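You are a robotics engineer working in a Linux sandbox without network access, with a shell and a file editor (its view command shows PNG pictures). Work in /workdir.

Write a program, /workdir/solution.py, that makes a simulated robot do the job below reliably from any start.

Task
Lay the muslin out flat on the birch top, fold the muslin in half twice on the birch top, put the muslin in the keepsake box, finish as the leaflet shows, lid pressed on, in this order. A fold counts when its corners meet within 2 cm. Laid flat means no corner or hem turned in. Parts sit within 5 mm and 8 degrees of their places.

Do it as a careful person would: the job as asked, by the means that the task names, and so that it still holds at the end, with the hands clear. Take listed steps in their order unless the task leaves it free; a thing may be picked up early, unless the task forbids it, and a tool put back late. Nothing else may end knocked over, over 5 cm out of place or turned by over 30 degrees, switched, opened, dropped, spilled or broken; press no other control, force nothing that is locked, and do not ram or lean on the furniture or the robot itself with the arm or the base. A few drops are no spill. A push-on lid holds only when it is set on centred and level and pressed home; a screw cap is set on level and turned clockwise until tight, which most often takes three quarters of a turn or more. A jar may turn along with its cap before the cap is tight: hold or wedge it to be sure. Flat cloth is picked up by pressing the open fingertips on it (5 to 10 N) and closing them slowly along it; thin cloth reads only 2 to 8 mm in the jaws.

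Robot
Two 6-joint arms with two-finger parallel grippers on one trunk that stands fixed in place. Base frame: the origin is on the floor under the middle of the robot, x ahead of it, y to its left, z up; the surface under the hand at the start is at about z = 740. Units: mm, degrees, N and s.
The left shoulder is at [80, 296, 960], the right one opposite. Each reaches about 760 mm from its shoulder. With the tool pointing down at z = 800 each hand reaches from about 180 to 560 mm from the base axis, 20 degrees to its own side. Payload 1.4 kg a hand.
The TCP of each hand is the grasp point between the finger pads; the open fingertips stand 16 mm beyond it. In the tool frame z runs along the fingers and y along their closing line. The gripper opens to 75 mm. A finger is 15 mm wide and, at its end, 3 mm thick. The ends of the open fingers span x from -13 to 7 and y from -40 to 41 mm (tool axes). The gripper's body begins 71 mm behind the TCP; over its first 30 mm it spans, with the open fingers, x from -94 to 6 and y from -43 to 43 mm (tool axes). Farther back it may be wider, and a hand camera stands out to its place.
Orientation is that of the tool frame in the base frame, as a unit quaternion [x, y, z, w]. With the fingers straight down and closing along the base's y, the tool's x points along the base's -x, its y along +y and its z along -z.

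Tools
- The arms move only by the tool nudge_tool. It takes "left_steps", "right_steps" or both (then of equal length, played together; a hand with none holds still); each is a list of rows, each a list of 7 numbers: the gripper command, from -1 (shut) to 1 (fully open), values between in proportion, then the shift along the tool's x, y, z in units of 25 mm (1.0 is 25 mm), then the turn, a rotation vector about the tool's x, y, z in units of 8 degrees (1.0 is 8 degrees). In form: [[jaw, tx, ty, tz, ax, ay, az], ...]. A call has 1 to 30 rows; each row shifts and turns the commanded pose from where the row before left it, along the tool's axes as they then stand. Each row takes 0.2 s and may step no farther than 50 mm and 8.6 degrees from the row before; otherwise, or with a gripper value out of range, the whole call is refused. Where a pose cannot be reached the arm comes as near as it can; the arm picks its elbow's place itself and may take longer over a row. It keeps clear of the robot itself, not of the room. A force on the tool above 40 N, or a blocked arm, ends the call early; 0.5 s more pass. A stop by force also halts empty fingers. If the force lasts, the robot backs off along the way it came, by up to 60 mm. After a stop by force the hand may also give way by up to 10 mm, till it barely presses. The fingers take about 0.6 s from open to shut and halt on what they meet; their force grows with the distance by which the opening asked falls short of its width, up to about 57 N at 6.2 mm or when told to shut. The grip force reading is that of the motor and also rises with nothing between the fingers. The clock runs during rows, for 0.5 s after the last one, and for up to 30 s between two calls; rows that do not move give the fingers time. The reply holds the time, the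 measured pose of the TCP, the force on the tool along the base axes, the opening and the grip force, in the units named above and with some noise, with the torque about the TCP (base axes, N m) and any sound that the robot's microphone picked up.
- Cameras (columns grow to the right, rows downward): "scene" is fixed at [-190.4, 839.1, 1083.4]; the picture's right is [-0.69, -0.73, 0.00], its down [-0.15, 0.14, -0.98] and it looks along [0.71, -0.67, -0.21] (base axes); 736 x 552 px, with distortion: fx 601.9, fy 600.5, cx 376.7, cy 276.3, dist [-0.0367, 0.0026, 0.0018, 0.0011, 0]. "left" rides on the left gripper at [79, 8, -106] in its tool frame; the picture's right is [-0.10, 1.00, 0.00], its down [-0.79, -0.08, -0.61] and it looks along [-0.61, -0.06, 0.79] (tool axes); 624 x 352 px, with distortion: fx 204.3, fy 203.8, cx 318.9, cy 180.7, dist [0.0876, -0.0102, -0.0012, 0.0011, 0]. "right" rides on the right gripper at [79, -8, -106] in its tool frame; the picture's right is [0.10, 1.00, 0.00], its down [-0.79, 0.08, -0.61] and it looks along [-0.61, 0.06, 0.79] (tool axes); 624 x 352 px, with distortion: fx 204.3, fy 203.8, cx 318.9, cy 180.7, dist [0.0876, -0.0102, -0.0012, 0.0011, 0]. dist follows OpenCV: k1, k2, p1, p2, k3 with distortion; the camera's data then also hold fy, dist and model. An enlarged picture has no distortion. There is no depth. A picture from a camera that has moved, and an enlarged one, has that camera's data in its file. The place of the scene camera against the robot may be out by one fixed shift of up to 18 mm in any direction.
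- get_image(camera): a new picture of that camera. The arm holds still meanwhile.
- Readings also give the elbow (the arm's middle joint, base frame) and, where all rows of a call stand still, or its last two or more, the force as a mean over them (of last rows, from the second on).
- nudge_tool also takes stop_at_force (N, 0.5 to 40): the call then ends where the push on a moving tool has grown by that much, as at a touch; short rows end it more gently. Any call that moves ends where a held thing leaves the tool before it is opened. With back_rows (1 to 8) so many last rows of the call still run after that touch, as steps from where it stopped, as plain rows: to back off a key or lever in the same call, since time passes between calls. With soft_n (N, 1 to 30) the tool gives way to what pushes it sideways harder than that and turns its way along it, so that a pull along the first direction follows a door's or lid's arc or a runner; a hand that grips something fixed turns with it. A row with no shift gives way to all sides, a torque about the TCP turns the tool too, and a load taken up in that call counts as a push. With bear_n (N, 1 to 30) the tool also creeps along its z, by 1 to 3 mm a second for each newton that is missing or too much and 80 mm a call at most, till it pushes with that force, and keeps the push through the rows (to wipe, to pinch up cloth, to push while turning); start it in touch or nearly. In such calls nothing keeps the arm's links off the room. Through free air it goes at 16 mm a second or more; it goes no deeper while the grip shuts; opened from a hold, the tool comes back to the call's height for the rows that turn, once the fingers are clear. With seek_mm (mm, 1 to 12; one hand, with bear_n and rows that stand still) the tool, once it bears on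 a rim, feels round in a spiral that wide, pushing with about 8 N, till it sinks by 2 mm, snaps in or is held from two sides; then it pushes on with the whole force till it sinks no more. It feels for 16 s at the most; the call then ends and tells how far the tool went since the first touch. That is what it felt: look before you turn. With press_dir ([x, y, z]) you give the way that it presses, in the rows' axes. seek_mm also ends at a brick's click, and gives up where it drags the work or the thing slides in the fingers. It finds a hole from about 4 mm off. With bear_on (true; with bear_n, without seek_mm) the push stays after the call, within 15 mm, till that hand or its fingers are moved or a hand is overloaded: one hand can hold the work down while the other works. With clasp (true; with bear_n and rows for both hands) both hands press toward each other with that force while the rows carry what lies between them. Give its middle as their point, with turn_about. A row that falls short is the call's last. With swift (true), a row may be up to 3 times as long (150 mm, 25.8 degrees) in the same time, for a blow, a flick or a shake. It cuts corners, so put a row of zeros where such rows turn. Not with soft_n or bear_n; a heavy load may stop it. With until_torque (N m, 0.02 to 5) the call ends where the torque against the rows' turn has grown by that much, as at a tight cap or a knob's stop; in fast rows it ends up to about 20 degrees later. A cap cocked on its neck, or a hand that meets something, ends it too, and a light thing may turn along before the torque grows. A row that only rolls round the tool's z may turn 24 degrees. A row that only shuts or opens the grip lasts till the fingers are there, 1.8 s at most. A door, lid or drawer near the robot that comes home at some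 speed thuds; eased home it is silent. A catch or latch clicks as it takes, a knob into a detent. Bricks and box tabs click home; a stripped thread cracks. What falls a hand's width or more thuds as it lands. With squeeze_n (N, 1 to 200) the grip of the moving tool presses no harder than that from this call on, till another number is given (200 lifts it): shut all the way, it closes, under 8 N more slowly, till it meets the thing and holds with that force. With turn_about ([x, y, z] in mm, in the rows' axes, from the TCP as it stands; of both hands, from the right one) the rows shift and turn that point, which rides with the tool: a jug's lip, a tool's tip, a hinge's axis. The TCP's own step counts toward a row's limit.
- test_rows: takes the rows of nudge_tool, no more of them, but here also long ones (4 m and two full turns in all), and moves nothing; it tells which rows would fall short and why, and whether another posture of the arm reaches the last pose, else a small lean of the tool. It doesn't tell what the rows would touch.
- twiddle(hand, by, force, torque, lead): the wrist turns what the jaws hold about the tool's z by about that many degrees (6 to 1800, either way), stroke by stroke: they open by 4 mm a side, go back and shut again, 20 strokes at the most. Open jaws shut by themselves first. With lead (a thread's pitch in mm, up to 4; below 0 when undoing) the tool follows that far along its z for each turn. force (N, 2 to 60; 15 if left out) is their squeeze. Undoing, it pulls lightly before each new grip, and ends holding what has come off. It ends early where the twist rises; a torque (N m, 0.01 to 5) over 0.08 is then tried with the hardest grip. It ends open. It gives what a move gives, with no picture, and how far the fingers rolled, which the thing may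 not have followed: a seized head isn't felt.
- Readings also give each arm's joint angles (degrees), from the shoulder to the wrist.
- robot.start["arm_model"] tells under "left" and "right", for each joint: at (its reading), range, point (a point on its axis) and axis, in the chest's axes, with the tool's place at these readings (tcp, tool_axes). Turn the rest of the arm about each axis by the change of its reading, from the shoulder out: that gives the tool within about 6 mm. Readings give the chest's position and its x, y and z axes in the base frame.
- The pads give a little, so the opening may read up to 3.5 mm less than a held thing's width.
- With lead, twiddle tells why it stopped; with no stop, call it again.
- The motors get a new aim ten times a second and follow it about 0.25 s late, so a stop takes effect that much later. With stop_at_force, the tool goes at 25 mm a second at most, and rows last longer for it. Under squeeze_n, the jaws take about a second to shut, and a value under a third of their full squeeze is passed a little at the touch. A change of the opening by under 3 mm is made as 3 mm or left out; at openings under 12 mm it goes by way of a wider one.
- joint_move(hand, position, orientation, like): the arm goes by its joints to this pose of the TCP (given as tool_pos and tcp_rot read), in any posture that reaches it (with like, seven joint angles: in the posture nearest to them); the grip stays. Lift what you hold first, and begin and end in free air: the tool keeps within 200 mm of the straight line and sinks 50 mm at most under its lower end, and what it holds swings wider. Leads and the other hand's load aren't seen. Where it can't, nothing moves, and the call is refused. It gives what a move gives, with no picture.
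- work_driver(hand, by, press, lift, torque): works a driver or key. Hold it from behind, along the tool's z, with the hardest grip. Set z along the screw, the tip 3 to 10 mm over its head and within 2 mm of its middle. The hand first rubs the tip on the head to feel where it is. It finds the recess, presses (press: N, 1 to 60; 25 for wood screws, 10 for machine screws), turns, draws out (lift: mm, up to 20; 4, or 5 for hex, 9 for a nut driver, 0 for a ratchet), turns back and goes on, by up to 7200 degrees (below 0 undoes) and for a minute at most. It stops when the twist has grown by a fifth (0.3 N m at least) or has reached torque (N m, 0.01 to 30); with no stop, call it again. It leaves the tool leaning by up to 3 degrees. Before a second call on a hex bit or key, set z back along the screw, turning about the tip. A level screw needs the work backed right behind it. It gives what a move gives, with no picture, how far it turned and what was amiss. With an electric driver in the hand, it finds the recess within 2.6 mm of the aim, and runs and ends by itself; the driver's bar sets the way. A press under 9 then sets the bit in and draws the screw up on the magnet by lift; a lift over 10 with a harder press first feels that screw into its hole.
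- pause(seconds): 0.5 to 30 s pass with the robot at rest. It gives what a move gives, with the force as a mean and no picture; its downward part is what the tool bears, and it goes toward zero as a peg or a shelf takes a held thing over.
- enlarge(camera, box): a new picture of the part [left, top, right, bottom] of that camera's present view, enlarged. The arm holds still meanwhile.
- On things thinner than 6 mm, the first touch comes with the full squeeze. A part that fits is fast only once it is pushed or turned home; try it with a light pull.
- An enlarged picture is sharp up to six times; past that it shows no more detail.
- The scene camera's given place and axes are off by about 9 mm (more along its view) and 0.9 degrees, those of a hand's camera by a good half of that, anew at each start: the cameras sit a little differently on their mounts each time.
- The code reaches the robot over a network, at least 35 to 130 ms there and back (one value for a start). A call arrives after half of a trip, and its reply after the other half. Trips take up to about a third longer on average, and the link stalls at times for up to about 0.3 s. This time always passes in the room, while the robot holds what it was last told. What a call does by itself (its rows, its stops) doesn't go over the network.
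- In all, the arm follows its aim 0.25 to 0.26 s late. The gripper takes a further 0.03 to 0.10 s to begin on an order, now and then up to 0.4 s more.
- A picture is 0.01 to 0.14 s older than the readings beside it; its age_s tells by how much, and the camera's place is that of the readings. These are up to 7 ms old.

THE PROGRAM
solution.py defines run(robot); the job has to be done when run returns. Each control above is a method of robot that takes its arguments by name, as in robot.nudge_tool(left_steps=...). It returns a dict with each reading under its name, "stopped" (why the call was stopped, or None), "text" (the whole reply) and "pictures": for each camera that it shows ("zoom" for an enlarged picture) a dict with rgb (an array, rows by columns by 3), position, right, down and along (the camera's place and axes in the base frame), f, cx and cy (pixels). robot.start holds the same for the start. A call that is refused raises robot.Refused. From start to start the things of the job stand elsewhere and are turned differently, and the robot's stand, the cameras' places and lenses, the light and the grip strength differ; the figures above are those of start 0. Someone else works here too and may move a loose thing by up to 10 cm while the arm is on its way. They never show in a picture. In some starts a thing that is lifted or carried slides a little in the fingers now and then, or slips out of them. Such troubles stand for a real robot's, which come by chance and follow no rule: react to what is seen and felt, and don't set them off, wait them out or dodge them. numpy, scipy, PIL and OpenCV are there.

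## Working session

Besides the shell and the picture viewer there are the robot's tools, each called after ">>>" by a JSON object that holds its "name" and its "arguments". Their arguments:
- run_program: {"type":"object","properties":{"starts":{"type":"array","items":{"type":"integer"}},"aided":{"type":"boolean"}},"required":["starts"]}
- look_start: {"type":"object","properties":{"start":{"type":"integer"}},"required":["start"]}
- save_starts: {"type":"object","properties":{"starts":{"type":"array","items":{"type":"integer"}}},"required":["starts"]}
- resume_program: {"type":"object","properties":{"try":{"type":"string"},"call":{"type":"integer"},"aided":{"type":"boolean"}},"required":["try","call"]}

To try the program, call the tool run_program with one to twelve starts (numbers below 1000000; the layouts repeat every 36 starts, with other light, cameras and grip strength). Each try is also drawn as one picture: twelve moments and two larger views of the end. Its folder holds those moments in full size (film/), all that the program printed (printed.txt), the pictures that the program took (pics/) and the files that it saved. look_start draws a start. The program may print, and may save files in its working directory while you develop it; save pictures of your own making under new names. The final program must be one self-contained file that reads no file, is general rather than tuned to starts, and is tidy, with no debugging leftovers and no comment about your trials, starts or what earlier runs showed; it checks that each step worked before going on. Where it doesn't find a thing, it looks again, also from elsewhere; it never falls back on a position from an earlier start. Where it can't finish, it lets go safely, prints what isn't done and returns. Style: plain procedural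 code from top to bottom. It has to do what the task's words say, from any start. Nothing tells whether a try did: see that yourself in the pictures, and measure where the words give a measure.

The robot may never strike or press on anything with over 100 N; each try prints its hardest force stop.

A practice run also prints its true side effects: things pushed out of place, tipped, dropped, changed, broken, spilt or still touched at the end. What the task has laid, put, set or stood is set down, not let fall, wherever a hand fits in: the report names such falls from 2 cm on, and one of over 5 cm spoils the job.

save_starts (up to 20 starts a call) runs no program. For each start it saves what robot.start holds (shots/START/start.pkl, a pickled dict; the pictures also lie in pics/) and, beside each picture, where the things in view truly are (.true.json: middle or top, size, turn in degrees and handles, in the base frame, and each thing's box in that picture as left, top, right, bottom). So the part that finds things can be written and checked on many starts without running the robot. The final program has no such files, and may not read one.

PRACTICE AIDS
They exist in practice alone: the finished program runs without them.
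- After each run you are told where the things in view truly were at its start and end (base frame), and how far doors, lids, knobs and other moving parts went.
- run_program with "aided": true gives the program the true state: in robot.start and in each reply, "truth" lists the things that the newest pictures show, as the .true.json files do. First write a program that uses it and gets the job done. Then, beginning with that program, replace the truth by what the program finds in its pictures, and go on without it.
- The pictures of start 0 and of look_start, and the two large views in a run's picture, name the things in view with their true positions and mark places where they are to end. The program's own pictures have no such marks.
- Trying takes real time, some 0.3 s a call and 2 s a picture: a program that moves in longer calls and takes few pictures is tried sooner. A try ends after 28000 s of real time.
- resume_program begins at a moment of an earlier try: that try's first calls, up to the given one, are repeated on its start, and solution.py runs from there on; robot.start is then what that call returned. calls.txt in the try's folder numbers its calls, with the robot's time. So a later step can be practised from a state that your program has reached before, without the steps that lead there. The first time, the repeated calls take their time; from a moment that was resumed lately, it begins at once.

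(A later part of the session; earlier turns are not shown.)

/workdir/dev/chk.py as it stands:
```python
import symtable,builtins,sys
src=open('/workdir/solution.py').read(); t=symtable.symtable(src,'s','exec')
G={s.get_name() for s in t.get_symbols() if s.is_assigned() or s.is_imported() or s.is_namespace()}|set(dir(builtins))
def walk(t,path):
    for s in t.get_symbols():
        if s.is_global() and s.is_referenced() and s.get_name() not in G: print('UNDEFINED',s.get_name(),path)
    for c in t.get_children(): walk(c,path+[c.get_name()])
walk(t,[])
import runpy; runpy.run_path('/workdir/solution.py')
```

```bash
cd /workdir; cat src/p5_brink.py; cat src/p6_job.py
```

```text
# ---------------------------------------------------------------- folding at the table's edge

FOLD_UP = [(0, 15, 1), (.03, 32, 1), (.08, 50, .96), (.14, 65, .84), (.22, 79, .64), (.31, 90, .36), (.4, 97, .04), (.5, 100, -.3)]
HOLD = 64.                                          # how far from the first crease the strip's end is held
FOLD_OVER = [(.58, 96, 26), (.66, 89, 34), (.74, 80, 43), (.82, 69, 51), (.89, 57, 57), (.95, 44, 57), (1, 24, 57)]
STOW_UP = [(0, 20, 1), (15, 60, .85), (35, 110, .5), (50, 170, .2), (60, 245, 0)]
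STOW_DOWN = [(-10, 245, 0), (-55, 215, -5), (-65, 175, -10), (-50, 145, -15), (-25, 115, -20), (5, 88, -25), (35, 62, -25),
             (60, 42, -25), (75, 30, -25)]


def brink(along, out=0.):
    """A point at the table's left edge, or that far beyond it."""
    return placed([along, out, 0], STATE['brink'])


def find_brink():
    """Finds the table's left edge, where the light top gives way to the darker floor."""
    STATE['brink'] = STATE['home'][0] + [-145, 165, 0], turn(30 * Z)
    view = look('left', brink(110, -40), 20, 200)
    grid = ground((110, 0), (160, 120), 0, 1.)
    level = cv2.GaussianBlur(np.log(sample(view['rgb'][..., 1], project(view, placed(grid, STATE['brink']))) + .05), (0, 0), 1.5)
    points = grid[np.arange(len(grid)), np.argmin(np.gradient(level, axis=1), 1), :2]
    slope, offset = theilslopes(points[:, 1], points[:, 0], method='joint')[:2]
    say('   brink', slope, offset, np.median(abs(points @ [-slope, 1] - offset)))
    if np.median(abs(points @ [-slope, 1] - offset)) > 3:
        raise RuntimeError("the table's edge was not found")
    STATE['brink'] = brink(0, offset), turn((30 + bearing([1, slope])) * Z)


def watch_muslin(spot):
    """The muslin's outline, as the left hand sees it from two sides of that spot."""
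    return muslin_outline([look('left', spot, azimuth('left', spot) / 2 + splay, 190) for splay in (-45, 15)], spot)


def folded(edge, folds, yaw, slack=22):
    """Whether the outline is that of the muslin folded in half so many times."""
    if edge is None:
        return False
    excess = rectangle(edge, yaw)[1] - [MUSLIN / 2, MUSLIN / folds]
    return np.all(abs(excess) < slack) and spread(edge) > .4 / folds


def drag_muslin(spot, goal, spin):
    """Presses both fingers on the muslin at that spot and slides all its layers to the goal, turning them by spin."""
    for yaw in sorted(range(-120, 91, 5), key=lambda yaw: abs(yaw + spin / 2 + 75)):
        first, last = pinch_pose('left', spot, yaw, 8), pinch_pose('left', goal, yaw + spin, 8)
        if first and last:
            break
    else:
        return
    near = first[0] + 14 * Z, first[1]
    move('left', raised('left', first, 80), near, jaw=75)
    home_in({'left': near}, 2)
    press_down(['left'])
    log = []
    for part in np.linspace(0, 1, 2 + int(max(distance(spot, goal) / 35, abs(spin) / 14))):
        position, rotation = corrected('left', between(first, last, part), 1)
        log.append(round(np.degrees(np.arcsin(where('left')[1][2, 1])), 1))
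        move('left', (at_height(position, where('left')[0][2] - 17), rotation), step=3)
    say('   dragged', yaw, round(spin), where('left')[0] - last[0], turn_vector(where('left')[1] @ last[1].T), 'slopes', np.array(log))
    lift(['left'], 80, step=20)


def draw_muslin(edge, folds, yaw, lead, goal, goal_yaw):
    """Drags the folded muslin, which faces about along yaw, till it faces along goal_yaw with its point lead at the goal."""
    for attempt in range(6):
        if not folded(edge, folds, yaw, 35):
            break
        (middle, rotation), size = rectangle(edge, yaw)
        point, spin = middle + rotation[:, :2] @ (size / 2 * lead), wrap(goal_yaw - bearing(rotation[:, 0]))
        off = np.r_[((point - goal) @ STATE['brink'][1])[:2], spin]
        say('   off', off, size)
        if np.all(abs(off) < np.multiply([12, 6, 7], 1 + attempt / 5)):
            return edge
        spot = middle + 60 * (folds == 1) * rotation[:, 1]
        drag_muslin(spot, goal + turn(spin * Z) @ (spot - point), spin + np.clip(spin, -3, 3))
        edge, yaw = watch_muslin(goal + turn(spin * Z) @ (middle - point)), goal_yaw
    return None


def tipped(ends, lean, stance):
    """The left hand's pose with its fingers' ends there, leant to the right about the way that it faces."""
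    yaw, pitch = stance[1:3]
    rotation = turn(lean * heading(yaw)) @ downward(yaw, pitch)
    return ends - rotation @ [0, 0, FINGERTIP], rotation


def choose_stance(way_on, wanted):
    """Where along the edge, and with what yaw, pitch and lean, the left hand can take an overhang and go on from it."""
    options = [(along, yaw, pitch, lean) for along in range(55, 106, 10) for yaw in range(6, 31, 4)
               for pitch in range(0, 26, 5) for lean in (-50, -42, -34)]
    for stance in sorted(options, key=lambda stance: np.linalg.norm(np.subtract(stance, wanted) / [15, 6, 10, 6])):
        along, yaw, _, lean = stance
        way = [(-out, 5, lean) for out in (-8, 45)] + way_on
        if along + 2.7 * (yaw - 30) < 82 and all(reachable('left', tipped(
                brink(along, 16) - back * heading(yaw + 90) + z * Z, angle, stance), 5) for back, z, angle in way):
            return stance
    raise RuntimeError("the table's edge is out of reach")


def take_overhang(ends, stance):
    """Slips the fingers over and under the overhang, as far as that spot, and shuts them. True if they hold it."""
    out, lean = heading(stance[1] + 90), stance[3]
    grasp = tipped(ends + 2 * Z, lean, stance)
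    move('left', *(leaning('left', *tipped(ends + 42 * out + z * Z, part * lean, stance)) for z, part in ((60, .6), (3, 1))),
         jaw=56, step=25)
    move('left', grasp, step=10)
    home_in({'left': grasp}, 1.5); closeup('left', 130)
    grip(['left'], 0); closeup('left', 130); say('   took', opening('left'), (ends_at('left') - ends) @ turn(stance[1] * Z), stance); muslin('took')
    if holding('left') and opening('left') < 8:
        return True
    grip(['left'], 56)
    shift('left', 42 * out, step=15)
    lift(['left'], 100)
    return False


def strip_end(guess, axes, side):
    """Looks down on the strip's left (1) or right (-1) end. Gives the point that is to be held there, or to lie there."""
    edge = muslin_outline([picture('left')], guess)
    if edge is None:
        return guess
    local = (edge - guess) @ axes
    beside = local[(abs(side * local[:, 1] + 25) < 15) & (abs(local[:, 0] + HOLD) < 25), 0]
    end = local[(abs(local[:, 0] - 35) < 20) & (abs(local[:, 1]) < 25), 1]
    say('   end', side, len(beside), len(end), [np.median(beside) + HOLD, np.median(end)], 'at', guess)
    return guess + axes @ [np.median(beside) + HOLD, np.median(end), 0] if min(len(beside), len(end)) > 8 else guess


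def fold_again(edge):
    """Draws the strip's left end over the table's edge, takes it there, and turns it over onto the right end.

    Gives the outline that the muslin has then, and the way that it faces.
    """
    stance = choose_stance([(235 * part, z, lean) for part, z, lean in FOLD_OVER], (70, 24, 12, -50))
    along, yaw, pitch, lean = stance
    for _ in range(3):
        edge = draw_muslin(edge, 1, yaw / 2, (0, 1), brink(along, 32), yaw)
        if edge is None:
            break
        found = corners(edge, yaw)
        left, right = (found[-1, hand][0] + HOLD * unit(found[1, hand][0] - found[-1, hand][0]) for hand in HANDS)
        axes = turn((bearing(left - right) - 90) * Z)
        stance = along, bearing(axes[:, 0]), pitch, lean
        move('left', leaning('left', *tipped(left + 70 * Z, 0, stance)), jaw=75, rest=2)
        left = strip_end(left, axes, 1)
        if take_overhang(left - 16 * axes[:, 1], stance):
            start = at_height(placed(FINGERTIP * Z, where('left')), TABLE)
            lap = ((start - left) @ axes) * [1, -1, 0] + 3 * Y

            def arc(end, way):
                return [leaning('left', *tipped(start + part * (end + axes @ lap - start) + z * Z, angle, stance))
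                        for part, z, angle in way]

            play({'left': arc(right, [(part, z, share * lean) for part, z, share in FOLD_UP] + FOLD_OVER[:3])}, rest=2); muslin('mid')
            right = strip_end(right, axes, -1); closeup('left', 300)
            poses = arc(right, FOLD_OVER[3:])
            play({'left': poses})
            home_in({'left': poses[-1]}, 1.5); muslin('down'); closeup('left', 200); picture('left'); DBG['axes'] = axes; say('   ends', left, right, 'lap', lap, 'start', start, 'final', ends_at('left'), 'yaw', stance[1])
            let_go(['left'], -axes[:, 1])
            return watch_muslin(right + 68 * axes[:, 1]), stance[1]
        edge = watch_muslin((left + right) / 2)
    return None, yaw


def stow_muslin(edge, yaw):
    """Draws the packet's four corners over the table's edge, takes them together, and lays the packet in the box."""
    stance = choose_stance([(back, z, -40 * share) for back, z, share in STOW_UP], (55, 24, 12, -50))
    facing = stance[1] + 135
    for _ in range(3):
        edge, yaw = draw_muslin(edge, 2, yaw, (1, -1), brink(stance[0], 46), facing), facing
        if edge is None:
            break
        corner, inward, _ = corners(edge, facing)[1, 'right']
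        stance = stance[0], bearing(inward) + 90, *stance[2:]
        if take_overhang(corner + 30 * inward, stance):
            start = placed(FINGERTIP * Z, where('left'))
            play({'left': [leaning('left', *tipped(start + back * inward + z * Z, share * stance[3], stance))
                           for back, z, share in STOW_UP]}, rest=2); muslin('hung'); closeup('left', 300)
            way = 0, bearing(THINGS['box'][1][:, 0]) + 45, 15
            move('left', *(leaning('left', *tipped(THINGS['box'][0] + run * heading(way[1] + 90) + z * Z, lean, way))
                           for run, z, lean in STOW_DOWN), step=22); muslin('laid'); closeup('left', 300)
            held = holding('left')
            grip(['left'], 30)
            shift('left', 12 * heading(way[1] + 90) + 25 * Z, step=10)
            lift(['left'], 90, step=30)
            return held
        edge = watch_muslin(corner + 96 * inward)
    return False


# ---------------------------------------------------------------- the job

def slide_box(spot):
    """Draws the box along the table to that spot by its right wall."""
    for attempt in range(4):
        if not locate('left', 'box'):
            break
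        position, rotation = THINGS['box'] = THINGS['box'][0], seat('lid')[1]
        if distance(position, spot) < 12 and abs(bearing(rotation[:, 0])) < 4:
            park('left')
            return
        far = distance(shoulder('left'), spot) > 450
        grasp = pitched('left', placed([-10, -102, 52], THINGS['box']), bearing(rotation[:, 0]), 12 * far)
        move('left', raised('left', grasp, 100), raised('left', grasp, 40), jaw=30)
        if lower('left', grasp) < 8:
            grip(['left'], 0)
            note_grasp('left', THINGS['box'])
            goal = hand_for((spot, np.eye(3)))
            move('left', corrected('left', goal, 1), step=15)
            home_in({'left': goal}, 3, 2)
            THINGS['box'] = upright((at_height(in_hand('left')[0], TABLE), in_hand('left')[1]))
            grip(['left'], 30)
        lift(['left'], 60)
    raise RuntimeError('the box could not be moved')


def clear_lane():
    """Moves the lid to the right and the box to the left, which leaves room for the muslin between them."""
    home = STATE['home'][0]
    STATE['middle'] = np.array([max(home[0] - 25, 320), max(home[1] - 315, -20), TABLE])
    for name in ('tray', 'tin', 'brick'):
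        if not locate('right', name):
            raise RuntimeError(f'the {name} was not found')
    x = max(home[0] - 65, 265)
    y = max([home[1] - 560] + [THINGS[name][0][1] + 148 for name in ('tin', 'brick') if THINGS[name][0][0] < x + 146])
    bring('lid', np.array([x, y, TABLE + 5]))
    tray_end = placed([[x, y, 0] for x in (-28, 28) for y in (-100, 100)], THINGS['tray'])[:, 1].max()
    STATE['lane'] = np.array([max(home[0] - 105, 255), max(home[1] - 225, tray_end + 170), TABLE])
    slide_box(home + [160, 245, 0])


def stowed():
    """Whether the muslin is seen to lie within the box."""
    views = [look('left', placed([-20, 0, 10], THINGS['box']), yaw, 190) for yaw in (-25, 15)]
    edge = muslin_outline(views, THINGS['box'][0])
    return edge is not None and np.all(over('box', edge, 8))


def pack_muslin():
    """Lays the muslin flat, folds it twice and puts it in the box. A step that spoils it sends it back to the start."""
    for _ in range(3):
        edge = flatten()
        fold_once(edge)
        edge = see_muslin()[1]
        for _ in range(3):
            if folded(edge, 1):
                fold_again(edge)
                edge = see_muslin()[1]
        for _ in range(3):
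            if folded(edge, 2):
                if stow_muslin(edge) and stowed():
                    return
                edge = see_muslin()[1]
    raise RuntimeError('the muslin could not be folded and put in the box')


def withdraw():
    """Sets down whatever a hand holds, and takes both hands clear."""
    for hand in HANDS:
        if JAW[hand] == 0 and opening(hand) > 8:
            lower(hand, (at_height(where(hand)[0], TABLE + FINGERTIP), where(hand)[1]))
        grip([hand], 75)
        lift([hand], 100)
        park(hand)


def run(robot):
    to_do = ['muslin', 'tray', 'tin', 'brick', 'lid']
    begin(robot)
    try:
        calibrate()
        STATE['home'] = THINGS['box']
        clear_lane()
        pack_muslin()
        to_do.remove('muslin')
        park('right')
        slide_box(STATE['home'][0])
        while to_do:
            put_in_place(to_do[0])
            to_do.pop(0)
        print('Done: the muslin is folded, the box is packed and its lid is pressed on.')
    except (RuntimeError, robot.Refused) as trouble:
        print(f'Stopped, because {trouble}. Not in place: {", ".join(to_do) or "the box"}.')
        withdraw()
```

```bash
cd /workdir; cat src/p4_parts.py; cat dev/mk.sh; for f in dbg x0 x1 x3 c5 c6 c7 e62 e63 e50 t65; do echo "#### $f"; cat dev/$f.py; done
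```

```text
# ---------------------------------------------------------------- finding the parts

STANDING = (10, 10, 2, 4, 4, 10)                    # how far a pose may be off: shifts and turns
FALLEN = (15, 15, 12, 15, 15, 15)
LEVEL = (15, 15, .7, .1, .1, 10)
IN_HAND = (4, 4, 3, 5, 5, 5)


def over(name, points, margin=0.):
    """Which points lie within a thing's outline, seen from above."""
    return np.all(abs((points - THINGS[name][0]) @ THINGS[name][1])[..., :2] < np.divide(SIZE[name][:2], 2) + margin, -1)


def resting_heights(name, points):
    """About how high a thing would stand at these points."""
    if name == 'box':
        return np.full(points.shape[:-1], TABLE)
    in_box = {'lid': 62, 'tray': 38}.get(name) or np.where('tray' in THINGS and over('tray', points), 44, 14)
    return TABLE + np.where(over('box', points), in_box, 3)


def roundness(view, pixels, radius):
    """How well the picture's edges run round each point of a grid, at that many cells from it."""
    slopes = [np.gradient(cv2.GaussianBlur(np.log(sample(view['rgb'][..., i], pixels) + .1), (0, 0), .6)) for i in (0, 2)]
    field = sum((a + 1j * b) ** 2 for a, b in slopes) / (sum(a * a + b * b for a, b in slopes) + .002)
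    local = ground((0, 0), (24, 24), 0, 1)[..., :2] @ [1, 1j]
    ring = (abs(abs(local) - radius) < .8) * np.exp(2j * np.angle(local))
    return sum(cv2.filter2D(part(field), -1, part(ring) / abs(ring).sum()) for part in (np.real, np.imag))


def search(name, views, target):
    """The pose in which a thing best explains the views, best near target, and how well (up to 1)."""
    size, step, own = np.array(SIZE[name]), 6. if COLOUR[name] == 'blue' else 2.5, COLOUR[name]
    grid = ground(target if name == 'box' else STATE['home'][0] + [55, -320, 0], (430, 970), TABLE, step)
    grid[..., 2] = resting_heights(name, grid)
    pixels = [project(view, grid + size[2] * (.5 if name == 'brick' else .95) * Z) for view in views]
    others = {'blue': ['wood'], 'red': ['wood', 'white', 'blue', 'green']}.get(own, ['wood', 'blue', 'green', 'red'])
    votes = np.array([np.where(sample(colour(view, own), at) > 0, 1, -1 * np.any(
        [sample(colour(view, hue), at) > 0 for hue in others], 0)) for view, at in zip(views, pixels)])
    evidence = np.float32(votes.sum(0) / np.maximum(abs(votes).sum(0), 1))
    alike = {'box': 'lid', 'lid': 'box', 'tin': 'tray'}.get(name)
    if alike and not over('box', THINGS['tray' if name == 'tin' else 'lid'][0], 108 * (name != 'tin')):
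        evidence[over(alike, grid)] = 0
    local, matches = ground((0, 0), [2 * step * np.ceil(size.max() * .75 / step + 6)] * 2, 0, step), {}
    for yaw in range(0, SYMMETRY[name], 6 if size.max() > 100 else 15):
        beyond = np.max((abs(local @ turn(yaw * Z)) - size / 2)[..., :2], -1) + step * (name == 'tin')
        inside, ring = beyond < 0, (beyond > 2 * step) & (beyond < 5 * step)
        pattern = np.float32(inside / inside.sum() - ring / ring.sum()) / 2
        matches[yaw] = cv2.filter2D(evidence, -1, pattern, borderType=cv2.BORDER_CONSTANT)
    if name == 'tin':
        rings = [cv2.dilate(roundness(view, at, size[0] / 2 / step), np.ones((3, 3))) for view, at in zip(views, pixels)]
        matches[0] = np.where(over('box', grid), np.mean(rings, 0) * (evidence > 0) * .8, matches[0])
    unlikely = np.maximum(distance(grid, target) - 120, 0) / 700
    yaw = max(matches, key=lambda yaw: np.max(matches[yaw] - unlikely))
    best = np.argmax(matches[yaw] - unlikely)
    return (grid.reshape(-1, 3)[best], turn(wrap(yaw, SYMMETRY[name]) * Z)), matches[yaw].flat[best]


def fit(name, views, pose, spread, reaches=(9, 7, 5, 3, 3)):
    """Moves a pose until the thing's outline lies on its borders, in the last view's frame. None if they don't bear it out."""
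    spread = np.r_[spread, .4, 1.5 * np.tile(BACKLASH, len(views) - 1)]
    x = np.zeros(len(spread))

    def eyes(x):
        return [camera(view, None, play) for view, play in zip(views, [*x[7:].reshape(-1, 6), 0])]

    def view_gaps(x):
        return [gaps(view, part, nudged(pose, x), eye) + x[6] for view, part, eye in zip(views, seen, eyes(x))]

    for reach in reaches:
        seen = [seen_borders(view, name, nudged(pose, x), eye, reach) for view, eye in zip(views, eyes(x))]
        x = improve(lambda x: (np.concatenate(view_gaps(x)), x / spread), x, reach / 5)
    counts = [np.sum(abs(gap) < 1.2) for gap in view_gaps(x)]
    STATE['fit'] = [int(c) for c in counts], [len(g) for g in view_gaps(x)], round(float(x[6]), 2)
    return nudged(pose, x) if counts[-1] >= 18 and min(counts) >= 8 and sum(counts) >= 20 * len(views) else None


def look(hand, target, yaw, back=135):
    """A picture, taken facing about along yaw, that shows the target just short of the fingertips."""
    tries = [(splay, pitch, roll) for splay in range(-45, 46, 15) for pitch in range(-32, 50, 8) for roll in (0, 12, 24)]
    for splay, pitch, roll in sorted(tries, key=lambda option: np.dot(np.square(option), (1, 1, 2))):
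        rotation = downward(yaw + splay, pitch, -roll)
        pose = target - rotation @ [25 - back / 3, 0, back], rotation
        if reachable(hand, pose, 5) and clear(pose, 75, 20):
            move(hand, pose, jaw=75, rest=2)
            break
    return picture(hand)


def doubt(name, pose):
    return LEVEL if name == 'box' else FALLEN if over('box', pose[0], SIZE[name][1] / 2) else STANDING


def recognise(name, views, target):
    pose, match = search(name, views, target)
    STATE['match'] = match
    guesses = [(pose[0], turn(yaw * Z) @ pose[1]) for yaw in range(0, 180, 45 if name == 'brick' else 180) if match > .5]
    if name != 'box' and name in THINGS and over('box', THINGS[name][0]):
        guesses.append(THINGS[name])
    fits = list(filter(None, (fit(name, views, guess, doubt(name, guess)) for guess in guesses)))
    if fits:
        THINGS[name] = max(fits, key=lambda pose: sum(len(seen_borders(view, name, pose, camera(view), 2)[0]) for view in views))
    return bool(fits)


def locate(hand, name):
    """Looks for a thing where it was last seen and then all over the hand's side. Gives the views that show it."""
    home = STATE['home'][0]
    places = [(THINGS[name][0] + SIZE[name][2] / 2 * Z, 200 if COLOUR[name] == 'blue' else 135)] if name in THINGS else []
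    places += [(home + [x, y, 0], 200) for y in {'left': (-260, 0), 'right': (-620, -340)}[hand] for x in (180, 30)]
    for target, back in places:
        views = [look(hand, target, azimuth(hand, target) / 2 + splay, back) for splay in (-20, 20)]
        if recognise(name, views, target):
            return views
    return None


# ---------------------------------------------------------------- carrying the parts

GRIPS = {                                           # how high the fingers end; the thing's width at each yaw of the hand
    'tray': (7, {0: 49.3, 180: 49.3}), 'brick': (13, {0: 25, 90: 45, 180: 25, 270: 45}),
    'tin': (12, dict.fromkeys(range(0, 360, 15), 41)), 'lid': (27, dict.fromkeys(range(0, 360, 15), 27.5))}


def upright(pose):
    return pose[0], turn(bearing(pose[1][:, 0]) * Z)


def facing(rotation):
    return bearing(rotation[:, 1]) - 90


def grasp_options(hand, name, final):
    """Ways of taking a thing, each with a cost: the hand's pose, the thing's width there, and the opening."""
    (height, widths), (position, rotation) = GRIPS[name], THINGS[name]
    for side, width in widths.items():
        yaw = bearing(rotation[:, 0]) + side
        away, crosswise = wrap(yaw - azimuth(hand, position)), width > min(widths.values())
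        if abs(away) > 115 or final and crosswise:
            continue
        ends = placed(height * Z, THINGS[name]) - 8 * (name == 'tray') * heading(yaw)
        cost = 400 * crosswise + (wrap(yaw) if final else away / 2) ** 2 / 10
        for pitch in range(-40, 41, 5):
            for roll in (0, -8, 8, -16, 16, -24, 24):
                axes = downward(yaw, pitch, roll)
                for room, extra in ((26, 0), (14, 300)):
                    yield cost + extra + pitch ** 2 + 6 * roll ** 2, (ends - axes @ [0, 0, FINGERTIP], axes), width, min(width + room, 75)


def plan(hand, name, goal, final):
    """A way of taking a thing, and the thing's pose at the goal, that the arm reaches with room to spare."""
    start = upright(THINGS[name])
    period = SYMMETRY[name] if final or COLOUR[name] in ('blue', 'white') else 15

    def free(pose, jaw):
        return reachable(hand, pose, 5) and reachable(hand, (pose[0] + 45 * Z, pose[1]), 2) and clear(pose, jaw, 3, name)

    for _, grasp, width, jaw in sorted(grasp_options(hand, name, final), key=lambda option: option[0]):
        if free(grasp, jaw):
            spins = [goal[1] @ turn(k * Z) @ start[1].T for k in range(0, 360, period)]
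            spin = min(spins, key=lambda spin: abs(wrap(facing(spin @ grasp[1]) - (not final) * azimuth(hand, goal[0]) / 2)))
            end = goal[0] + spin @ (grasp[0] - start[0]), spin @ grasp[1]
            if reachable(hand, end, 5) if final else free(end, jaw):
                return grasp, width, jaw, (goal[0], spin @ start[1])
    return None


def lower(hand, pose, beyond=0.):
    """Lowers the hand in short steps to that pose, or beyond it, till it is held up. Gives how much too high it stays."""
    before = where(hand)[0][2], aimed(hand)[0][2]
    while aimed(hand)[0][2] > before[1] - 13:
        z = where(hand)[0][2]
        rest = z - pose[0][2] + beyond
        step = min(rest, np.clip(rest - 30, 4, 12))
        if rest < 1.5 or not move(hand, corrected(hand, (at_height(pose[0], z - step), pose[1])), step=8):
            break
        if where(hand)[0][2] < before[0] - 2:
            before = where(hand)[0][2], aimed(hand)[0][2]
    return where(hand)[0][2] - pose[0][2]


def holds(hand):
    return JAW[hand] == 0 and abs(opening(hand) + 1 - STATE['width']) < 4.5


def note_grasp(hand, pose):
    position, rotation = where(hand)
    STATE['grasp'] = rotation.T @ (pose[0] - position), rotation.T @ pose[1]


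def in_hand(hand):
    """Where the held thing is."""
    pose = where(hand)
    return placed(STATE['grasp'][0], pose), pose[1] @ STATE['grasp'][1]


def hand_for(pose, above=0.):
    """The hand's pose that brings the held thing to that pose, or so far above it."""
    rotation = pose[1] @ STATE['grasp'][1].T
    return pose[0] + above * Z - rotation @ STATE['grasp'][0], rotation


def release(hand, room):
    """Stops pressing, opens the fingers by that much beyond the thing's width, and lifts them off it."""
    if aimed(hand)[0][2] < where(hand)[0][2] - 4:
        move(hand, where(hand), step=12)
    grip([hand], min(STATE['width'] + room, 75))
    lift([hand], 30, step=10)
    lift([hand], 60)


def take(hand, name, goal, final=False):
    """Finds a thing and takes it. Gives the pose that it is to have at the goal, or None."""
    views = locate(hand, name)
    way = views and plan(hand, name, goal, final)
    if not way:
        return None
    grasp, _, jaw, _ = way
    move(hand, raised(hand, grasp, 100), raised(hand, grasp, 50), jaw=jaw, rest=2)
    seen = fit(name, views + [picture(hand)], THINGS[name], doubt(name, THINGS[name]), (5, 3, 3))
    if not seen:
        return None
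    THINGS[name] = seen
    grasp, STATE['width'], jaw, goal = plan(hand, name, goal, final) or way
    move(hand, raised(hand, grasp, 50), raised(hand, grasp, 30), step=20, jaw=jaw)
    if lower(hand, grasp) < 5:
        grip([hand], 0)
        note_grasp(hand, upright(seen))
    if holds(hand):
        return goal
    release(hand, jaw - STATE['width'])
    return None


def carry(hand, name, *poses):
    """Moves the hand through these poses. False, with the hand lifted, if the thing has slipped out of it."""
    for pose in poses:
        move(hand, leaning(hand, *pose), step=22)
        position, rotation = upright(in_hand(hand))
        THINGS[name] = at_height(position, resting_heights(name, position)), rotation
        if not holds(hand):
            release(hand, 20)
            return False
    return True


def set_down(hand, name, goal):
    """Carries the held thing low over the table to that pose and sets it down."""
    height = 90 if over('box', THINGS[name][0], SIZE[name][1] / 2) else 42
    up = at_height(aimed(hand)[0], hand_for(goal, height)[0][2]), aimed(hand)[1]
    if not carry(hand, name, up, hand_for(goal, height), hand_for(goal, 18)):
        return False
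    lower(hand, hand_for(goal), 12)
    release(hand, 20)
    THINGS[name] = goal
    return True


def bring(name, spot):
    """Sets a thing down at that spot, with the hand on its side or else with the other one."""
    for attempt in range(7):
        hand = HANDS[bool(THINGS[name][0][1] < STATE['middle'][1] + 50) != (attempt % 3 == 2)]
        goal = take(hand, name, (spot, np.eye(3)))
        done = goal and set_down(hand, name, goal)
        park(hand)
        if done:
            return
    raise RuntimeError(f'the {name} could not be moved')


# ---------------------------------------------------------------- packing

SEATS = {'tray': (70.8, 0, 36), 'tin': (69.5, 0, 39.5), 'brick': (69, 81.2, 39.5), 'lid': (0, 0, 55)}
HOVER = {'tray': 48, 'tin': 30, 'brick': 30, 'lid': 42}


def seat(name, like=None):
    """A part's place in the box, turned as nearly like that pose as its symmetry allows."""
    yaw = wrap(bearing(THINGS['box'][1][:, 0]), 90)
    spin = 0 if like is None else bearing(like[1][:, 0]) - yaw
    position = placed(SEATS[name], (THINGS['box'][0], turn(yaw * Z)))
    return position, turn((yaw + spin - wrap(spin, SYMMETRY[name])) * Z)


def look_at_held(name):
    """Notes from a picture how the held part truly sits in the hand. Gives that view."""
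    view = picture('left')
    seen = fit(name, [view], in_hand('left'), IN_HAND)
    if seen:
        note_grasp('left', seen)
    say('    held', bool(seen), STATE['fit'], STATE['grasp'][0])
    return view


def insert(name, goal):
    """Lines the held part up over its place and lowers it. True if it has come down all the way."""
    for _ in range(4):
        home_in({'left': hand_for(goal, HOVER[name])}, .8, 2)
        THINGS['box'] = fit('box', [look_at_held(name)], THINGS['box'], (1.5, 4, .5, .1, .1, 1)) or THINGS['box']
        goal = seat(name, goal)
        say('   off', in_hand('left')[0] - goal[0], turn_vector(in_hand('left')[1] @ goal[1].T), 'box', STATE['fit'], THINGS['box'][0])
        if np.all(abs(in_hand('left')[0] - goal[0])[:2] < [2, .6]) or not holds('left'):
            break
    short = 4 * (name == 'brick')                   # the fingers don't fit into the brick's compartment
    high = holds('left') and lower('left', hand_for(goal, short), 0 if short else 10)
    say('   lowered', high, in_hand('left')[0] - goal[0]); picture('left'); report(name)
    return holds('left') and -7 < high < 3.5


def hook_lid(goal):
    """Lowers the tilted lid's near right corner past the box's, draws it against the box, and levels it there."""
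    def hand_at(across, height, tilt):
< truncated lines 315-321 >
...goal[0], turn_vector(in_hand('left')[1] @ goal[1].T)); picture('left'); report('lid')
    for way in ((-2, 19, 5), (2, 19, 5), (5, 19, 5), (6, 16, 4), (7, 13, 2.5), (8, 10, 1), (9, 7, 0), (9, 4, 0)):
        move('left', corrected('left', hand_at(*way)), step=8)
        say('    way', way, in_hand('left')[0] - goal[0], turn_vector(in_hand('left')[1] @ goal[1].T))
    high = holds('left') and lower('left', (at_height(where('left')[0], hand_at(0, 0, 0)[0][2]), hand_at(0, 0, 0)[1]), 10)
    say('   lowered', high, in_hand('left')[0] - goal[0]); picture('left'); report('lid')
    THINGS['box'] = at_height(in_hand('left')[0], TABLE), THINGS['box'][1]
    return holds('left') and high < 2


def press_home():
    """Pushes the held lid down, harder and harder, until it snaps on."""
    for _ in range(8):
        if STATE['snapped'] or not shift('left', -8 * Z, step=8, rest=1):
            break
    say('   pressed', where('left')[0] - aimed('left')[0], STATE['reply']['left_wrist_force'])
    return STATE['snapped']


def seated(name):
    """Whether the part is seen to sit in its place."""
    views = [look('left', seat(name)[0] + SIZE[name][2] * Z, yaw, 170 if name == 'lid' else 120) for yaw in (-25, 15)]
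    THINGS['box'] = fit('box', views, THINGS['box'], LEVEL) or THINGS['box']
    goal = seat(name)
    seen = fit(name, views, goal, (3, 3, 4, 6, 6, 4), (6, 4, 3, 3))
    say('   seated?', STATE['fit'], seen and (seen[0] - goal[0], turn_vector(seen[1] @ goal[1].T))); report(name, 'PACKED')
    THINGS[name] = seen or goal
    return bool(seen) and np.linalg.norm(seen[0] - goal[0]) < 5 and np.linalg.norm(turn_vector(seen[1] @ goal[1].T)) < 7


def pack(name):
    """Takes a part with the left hand and sets it in its place. True if it then sits there."""
    goal = take('left', name, seat(name), True)
    if not goal:
        return False
    hover = hand_for(goal, 97 - SEATS[name][2])
    if not carry('left', name, raised('left', aimed('left'), 25)):
        return False
    look_at_held(name)
    beside = hover[0] + (placed([0, -125 - SIZE[name][1] / 2, 0], THINGS['box']) - goal[0])[1] * Y
    if not carry('left', name, (beside, hover[1]), hover):
        return False
    for _ in range(3):
        if not carry('left', name, hand_for(goal, HOVER[name])):
            return False
        if hook_lid(goal) and press_home() if name == 'lid' else insert(name, goal):
            release('left', 6)
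            return seated(name) and (name != 'lid' or STATE['snapped'])
    if holds('left'):
        set_down('left', name, (STATE['middle'], goal[1]))
    return False


def put_in_place(name):
    for _ in range(6):
        if distance(THINGS[name][0], STATE['middle']) > 40:
            bring(name, STATE['middle'])
        locate('left', 'box')
        done = pack(name) or over('box', THINGS[name][0]) and name != 'lid' and seated(name)
        park('left')
        if done:
            return
    raise RuntimeError(f'the {name} is not in its place')
cd /workdir; cat src/p[1-8]*.py > dev/sol.py; F=""; for n in "$@"; do F="$F dev/$n.py"; done; cat dev/sol.py dev/dbg.py dev/x0.py $F > solution.py; python3 dev/chk.py; date
#### dbg


# ================= development layer
import pickle, time, traceback
np.set_printoptions(precision=1, suppress=True, linewidth=220)
DBG = {'views': [], 'calls': 0, 'truth': {}, 'marks': {}}
def say(*a):
    if 'out' not in DBG: DBG['out'] = open('out.txt', 'w')
    print(f"[{DBG['calls']} t{STATE['reply']['time_s']:.0f}]", *a, file=DBG['out'], flush=True)
def callers(): return [f.name for f in traceback.extract_stack() if f.name not in ('<module>', 'run', 'main', 'call', 'callers', 'as_view', 'picture', '<listcomp>', 'play')][-5:]
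class Proxy:
    def __init__(self, robot): self.robot = robot; self.start = robot.start; self.Refused = robot.Refused; self.note(robot.start)
    def note(self, r):
        if 'truth' in r: DBG['truth'].update({t['name']: t for t in r['truth']})
    def __getattr__(self, name):
        def call(**k):
            try: r = getattr(self.robot, name)(**k)
            except self.Refused as e: say('  REFUSED', name, str(e)[:200], callers()); raise
            DBG['calls'] += 1; self.note(r)
            if name in ('nudge_tool', 'joint_move', 'pause'):
                odd = [l[:230] for l in r['text'].split('\n') if not l.startswith(('left_', 'right_', 'chest', 'time_s', 'truth', 'head', 'stops so far')) and 'joints allow' not in l]
                if odd: say('  !!', name, odd, callers(), *[(h, joints(h, AIM[h]), np.array(r[h + '_joint angles'])) for h in HANDS if h + '_steps' in k])
            return r
        return call
_as_view = as_view
def as_view(hand, shot):
    v = _as_view(hand, shot)
    DBG['views'].append(dict({k: w for k, w in v.items() if k != 'rgb'}, png=cv2.imencode('.png', shot['rgb'])[1], gain=BALANCE[hand], call=DBG['calls'],
        tag=callers(), truth=dict(DBG['truth']), things=dict(THINGS), jaw=JAW.get(hand), t=STATE['reply']['time_s']))
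    return v
def muslin(tag=''):
    m = DBG['truth'].get('muslin', {})
    say(tag, 'muslin', ' '.join(f'({c[0]:.0f},{c[1]:.0f},{c[2] - 740:.0f})' for c in m.get('own_corners', [])), m.get('lies_open'), m.get('top_z'), {k: v for k, v in m.items() if 'fold' in k})
    return np.array(m.get('own_corners'))
def state(hand, tag=''):
    r = STATE['reply']; say(' ', tag, hand, where(hand)[0], 'aim', aimed(hand)[0], 'F', r.get(hand + '_mean force', r[hand + '_wrist_force']), 'w', opening(hand), r[hand + '_grip_force'])
def mark(name):
    DBG['marks'][name] = pickle.dumps(dict(call=DBG['calls'], AIM=AIM, JAW=JAW, ERROR=ERROR, THINGS=THINGS, BALANCE=BALANCE, MOUNT=MOUNT, STATE={k: v for k, v in STATE.items() if k not in ('robot', 'reply')})); say('MARK', name)
def restore(robot, blob):
    d = pickle.loads(blob); STATE.update(robot=robot, reply=robot.start)
    for k in ('AIM', 'JAW', 'ERROR', 'THINGS', 'BALANCE', 'MOUNT', 'STATE'): globals()[k].update(d[k])
_run = run
def run(robot):
    t = time.time()
    try: main(Proxy(robot))
    except Exception: say(traceback.format_exc()); print('EXC', traceback.format_exc().split('\n')[-2])
    finally:
        say('end; real', round(time.time() - t))
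        pickle.dump(dict(views=DBG['views'], error=ERROR, things=THINGS, mount=MOUNT, marks=DBG['marks'], state={k: v for k, v in STATE.items() if k not in ('robot', 'reply')}, extra=DBG.get('extra')), open('log.pkl', 'wb'))
#### x0
STARTS = {-190.4: 0, -1076.1: 1, -183.2: 2, -150.0: 3, 141.5: 4, 91.3: 5, 145.1: 6, -69.2: 7, 124.0: 8, -431.3: 9, -166.3: 10, 167.9: 11, -263.1: 12, -59.2: 13, -333.3: 14, -29.3: 15, -257.6: 16, 33.6: 17, -447.9: 18, 11.2: 19, -254.6: 20, -1.5: 21, -322.0: 22, 37.2: 23, -107.8: 24, -93.2: 25, -201.4: 26, -19.9: 27, -260.4: 28, 120.2: 29, 113.9: 30, 21.8: 31, 89.6: 32, -731.4: 33, 38.0: 34, -196.0: 35}
#### x1
def T(name): return np.array(DBG['truth'][name]['centre'])
#### x3
def variant(options):
    import os
    for i in range(len(options)):
        try: os.mkdir(f'/workdir/dev/q/{i}'); return options[i]
        except FileExistsError: pass
    return options[0]
def zoom_at(hand, p, half=40):
    v = picture(hand); u = project(v, np.array(p, float)); b = np.clip([u[0] - half, u[1] - half * .56, u[0] + half, u[1] + half * .56], 0, [623, 351, 623, 351])
    as_view(hand, STATE['robot'].enlarge(camera=hand, box=[int(x) for x in b])['pictures']['zoom']); DBG['views'][-1]['zoom'] = 1; del DBG['views'][-2]
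#### c5
NAMES = {'box': 'keepsake box', 'lid': 'keepsake lid', 'tray': 'little tray', 'tin': 'tooth tin', 'brick': 'toy brick'}
def report(name, tag='truth'):
    t = DBG['truth'].get(NAMES[name]); b = DBG['truth'].get('keepsake box')
    if t and b: say('   ', tag, name, np.array(t['centre']) - b['centre'], t['yaw'], t['tilt'], t['foot_top_z'], 'box', b['centre'], b['yaw'])
def off_truth(name):
    t = DBG['truth'].get(NAMES[name])
    if not t or name not in THINGS: return ''
    c = placed([0, 0, {'lid': 23.5}.get(name, SIZE[name][2] / 2)], THINGS[name])
    return f"err {c - t['centre']} yaw {wrap(bearing(THINGS[name][1][:, 0]) - t['yaw'] - 90, SYMMETRY[name]):.1f} tilt {np.degrees(np.arccos(THINGS[name][1][2, 2])):.0f}/{t['tilt']}"
def logged(name, after=None):
    f = globals()[name]
    def g(*a, **k):
        r = f(*a, **k); (after or (lambda r, *a, **k: say(' ', name, '->', r if isinstance(r, (bool, type(None))) else '.', [x for x in a if isinstance(x, (str, tuple, bool, int, float, np.floating)) and np.isscalar(x)])))(r, *a, **k); return r
    globals()[name] = g
def slant(R):
    yaw = bearing(R[:, 1]) - 90; z = turn(-yaw * Z) @ R[:, 2]; return np.round([yaw, np.degrees(np.arcsin(z[0])), np.degrees(np.arcsin(z[1]))])
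logged('recognise', lambda r, name, *a: say('  recognise', name, r, round(float(STATE['match']), 2), STATE.get('fit'), off_truth(name)))
logged('plan', lambda r, hand, name, *a: say('   plan', hand, name, r and (r[0][0], slant(r[0][1]), r[1:3]), off_truth(name), STATE.get('fit')))
logged('take', lambda r, hand, name, *a: say('  take', hand, name, bool(r), opening(hand), STATE.get('grasp', [0])[0]))
for n in ('set_down', 'pack'): logged(n)
#### c6
def _seen(r):
    views, edge = r; STATE['n'] = STATE.get('n', -1) + 1; muslin('look %d' % STATE['n']); mark('look%d' % STATE['n'])
    try: g = ('gaps', np.array([c[2] for c in corners(edge).values()]).round(), 'off')
    except Exception: g = ()
    say('   area %.2f' % spread(edge), 'size', rectangle(edge)[1], *(g if is_square(edge) or folded(edge, 1, 0) or folded(edge, 2, 0) else ('tips', [(t[0][:2].round().astype(int).tolist(), round(float(t[2]), 1)) for t in tips(views, edge)])))
    if DBG.get('meet'): meet(DBG.pop('meet'))
def grips(): return [(opening(h), STATE['reply'][h + '_grip_force']) for h in HANDS]
def meet(tag):
    if 'muslin' not in DBG['truth']: return
    C = np.array(DBG['truth']['muslin']['own_corners']); D = np.linalg.norm(C[:, None] - C, axis=-1); say('MEET', tag, D[np.triu_indices(4, 1)].round())
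logged('see_muslin', _seen)
logged('pinch', lambda r, p, *a, **k: say('  pinch', r, grips(), *[(q[0].round(), round(bearing(-q[1][:, 0])), round(np.degrees(np.arccos(-q[1][2, 2])))) for q in p.values()]))
logged('hang', lambda r, *a: (say('  span %.0f' % span(), grips())))
logged('best_pair', lambda r, *a: say('  side', r[1]))
logged('flatten', lambda r, *a: (say('FLAT'), mark('flat')))
logged('fold_once', lambda r, *a: (say('  fold_once ->', r), DBG.update(meet='once')))
logged('fold_again', lambda r, *a: (say('  fold_again ->', r[0] is not None and (rectangle(*r)[1], np.array([c[2] for c in corners(*r).values()]).round())), meet('twice'), mark('twice')))
logged('watch_muslin', lambda r, *a: (muslin('watch'), meet('watch')))
logged('stowed', lambda r, *a: (say('  stowed ->', r), muslin('in'), meet('stowed'), mark('stowed')))
logged('clear_lane', lambda r: mark('lane'))
logged('put_in_place', lambda r, name: (mark(name), say('DONE', name)))
for n in ('shake_out', 'fetch_muslin', 'stow_muslin'): logged(n)
logged('smooth_corner', lambda r, e, key: say('  smooth_corner ->', key))
0 and logged('press_down', lambda r, hands: say('   pressed', [(round(where(h)[0][2] - 756), round(aimed(h)[0][2] - where(h)[0][2])) for h in hands]))

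def fold_error(tag, axes):
    C = np.array(DBG['truth']['muslin']['own_corners']); say('ERR', tag, ((C - C.mean(0)) @ axes).round().astype(int).tolist())
logged('fold_again', lambda r, *a: 'axes' in DBG and fold_error('twice', DBG['axes']))
#### c7
def ends_at(hand): return placed([0, 0, FINGERTIP], where(hand))
def closeup(hand, half=50): zoom_at(hand, ends_at(hand) + 8 * Z, half)
def note(hand, hem, u, t):
    c = (ends_at(hand) - hem) @ u; w = opening(hand); R = where(hand)[1]
    say('    ', t, 'outer %.1f inner %.1f w %.1f z %.1f aim-u %.1f aim-z %.1f slope %.1f' % (c - w / 2, c + w / 2, w, ends_at(hand)[2] - 740, (aimed(hand)[0] - where(hand)[0]) @ u, (aimed(hand)[0] - where(hand)[0])[2], np.degrees(np.arcsin((R[:, 1] * np.sign(R[:, 1] @ u))[2]))))
    if t in ('down', 'up') or t == 'close' and 20 < w < 29: closeup(hand, 70)
#### e62
def main(robot):
    restore(robot, BLOB)
    park('right'); slide_box(STATE['home'][0] + [160, 245, 0]); find_brink()
    edge = see_muslin()[1]; park('right')
    edge, yaw = fold_again(edge)
    stow_muslin(edge, yaw); stowed()
#### e63
def quick_flat():
    dice, before, stuck, near_cost = np.random.default_rng(0), 0, 0, 1.5
    for attempt in range(12):
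        views, edge = see_muslin()
        stuck, before = stuck + 1 if spread(edge) < before + .04 else 0, spread(edge)
        poses = None
        if is_square(edge):
            found = corners(edge)
            if max(f[2] for f in found.values()) < 8 + attempt and spread(edge) > .96 - attempt * .004 and in_lane(edge):
                say('FLAT'); mark('flat'); return edge
            poses = pair_poses({hand: (point + max(gap - 6, 0) * inward, inward) for hand in HANDS for point, inward, gap in [found[1, hand]]}, 4)
        depth = 4 + 22 * (stuck > 1 and stuck % 2 == 0 and spread(edge) < .7)
        poses = poses or best_pair(views, edge, lambda: dice.random() * min(stuck, 3), {1: near_cost}, depth)[0]
        if not poses or stuck % 5 == 4 and spread(edge) < .7: fetch_muslin(views, edge, dice.random, depth)
        elif shake_out(edge, poses): near_cost = 2.5
    raise RuntimeError('not flat')
def main(robot):
    begin(robot); calibrate(); STATE['home'] = THINGS['box']; clear_lane(); find_brink(); edge = quick_flat()
    for _ in range(3):
        fold_once(edge); edge = see_muslin()[1]
        if not is_square(edge): break
    if not folded(edge, 1, 0): return
    mark('strip'); park('right')
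    edge, yaw = fold_again(edge)
    stow_muslin(edge, yaw); stowed()
#### e50
def main(robot): _run(robot)
#### t65
from off import *
import re
ims=[]
for n in sys.argv[1].split(','):
  for r in runs(n):
    L=open(r+'/out.txt').read().split('\n'); V=load(r); O=[v for v in V if 'see_muslin' in v['tag']]
    k=-1; last=None
    for l in L:
        if ' look ' in l and 'muslin' in l: k=int(l.split('look ')[1].split()[0])
        if 'fold_once -> True' in l and 2*k+3<len(O):
            out=[]; row=[]
            for j in (k,k+1):
                views=O[2*j:2*j+2]; m=views[1]['truth']['muslin']; C=np.array(m['own_corners'],float); edge=muslin_outline(views,np.array(m['centre']))
                pose,size=rectangle(edge); loc=(C-pose[0])@pose[1]
                if j==k:
                    order=sorted(range(4),key=lambda i:(loc[i,1]<0,loc[i,0]>0))
                    out.append(' '.join('%d:(%3d,%3d,%2d)'%(i,size[0]/2-abs(loc[i,0]),size[1]/2-abs(loc[i,1]),loc[i,2]) for i in order))
                else: out.append(' '.join('(%3d,%3d,%2d)'%(loc[i,0]+size[0]/2,size[1]/2-abs(loc[i,1]),loc[i,2]) for i in order)+' size %d %d'%tuple(size)+'  e %2d %2d'%(np.linalg.norm(C[order[0]]-C[order[1]]),np.linalg.norm(C[order[2]]-C[order[3]])))
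            print(r[-11:].ljust(12),*out,sep=' | ')
```

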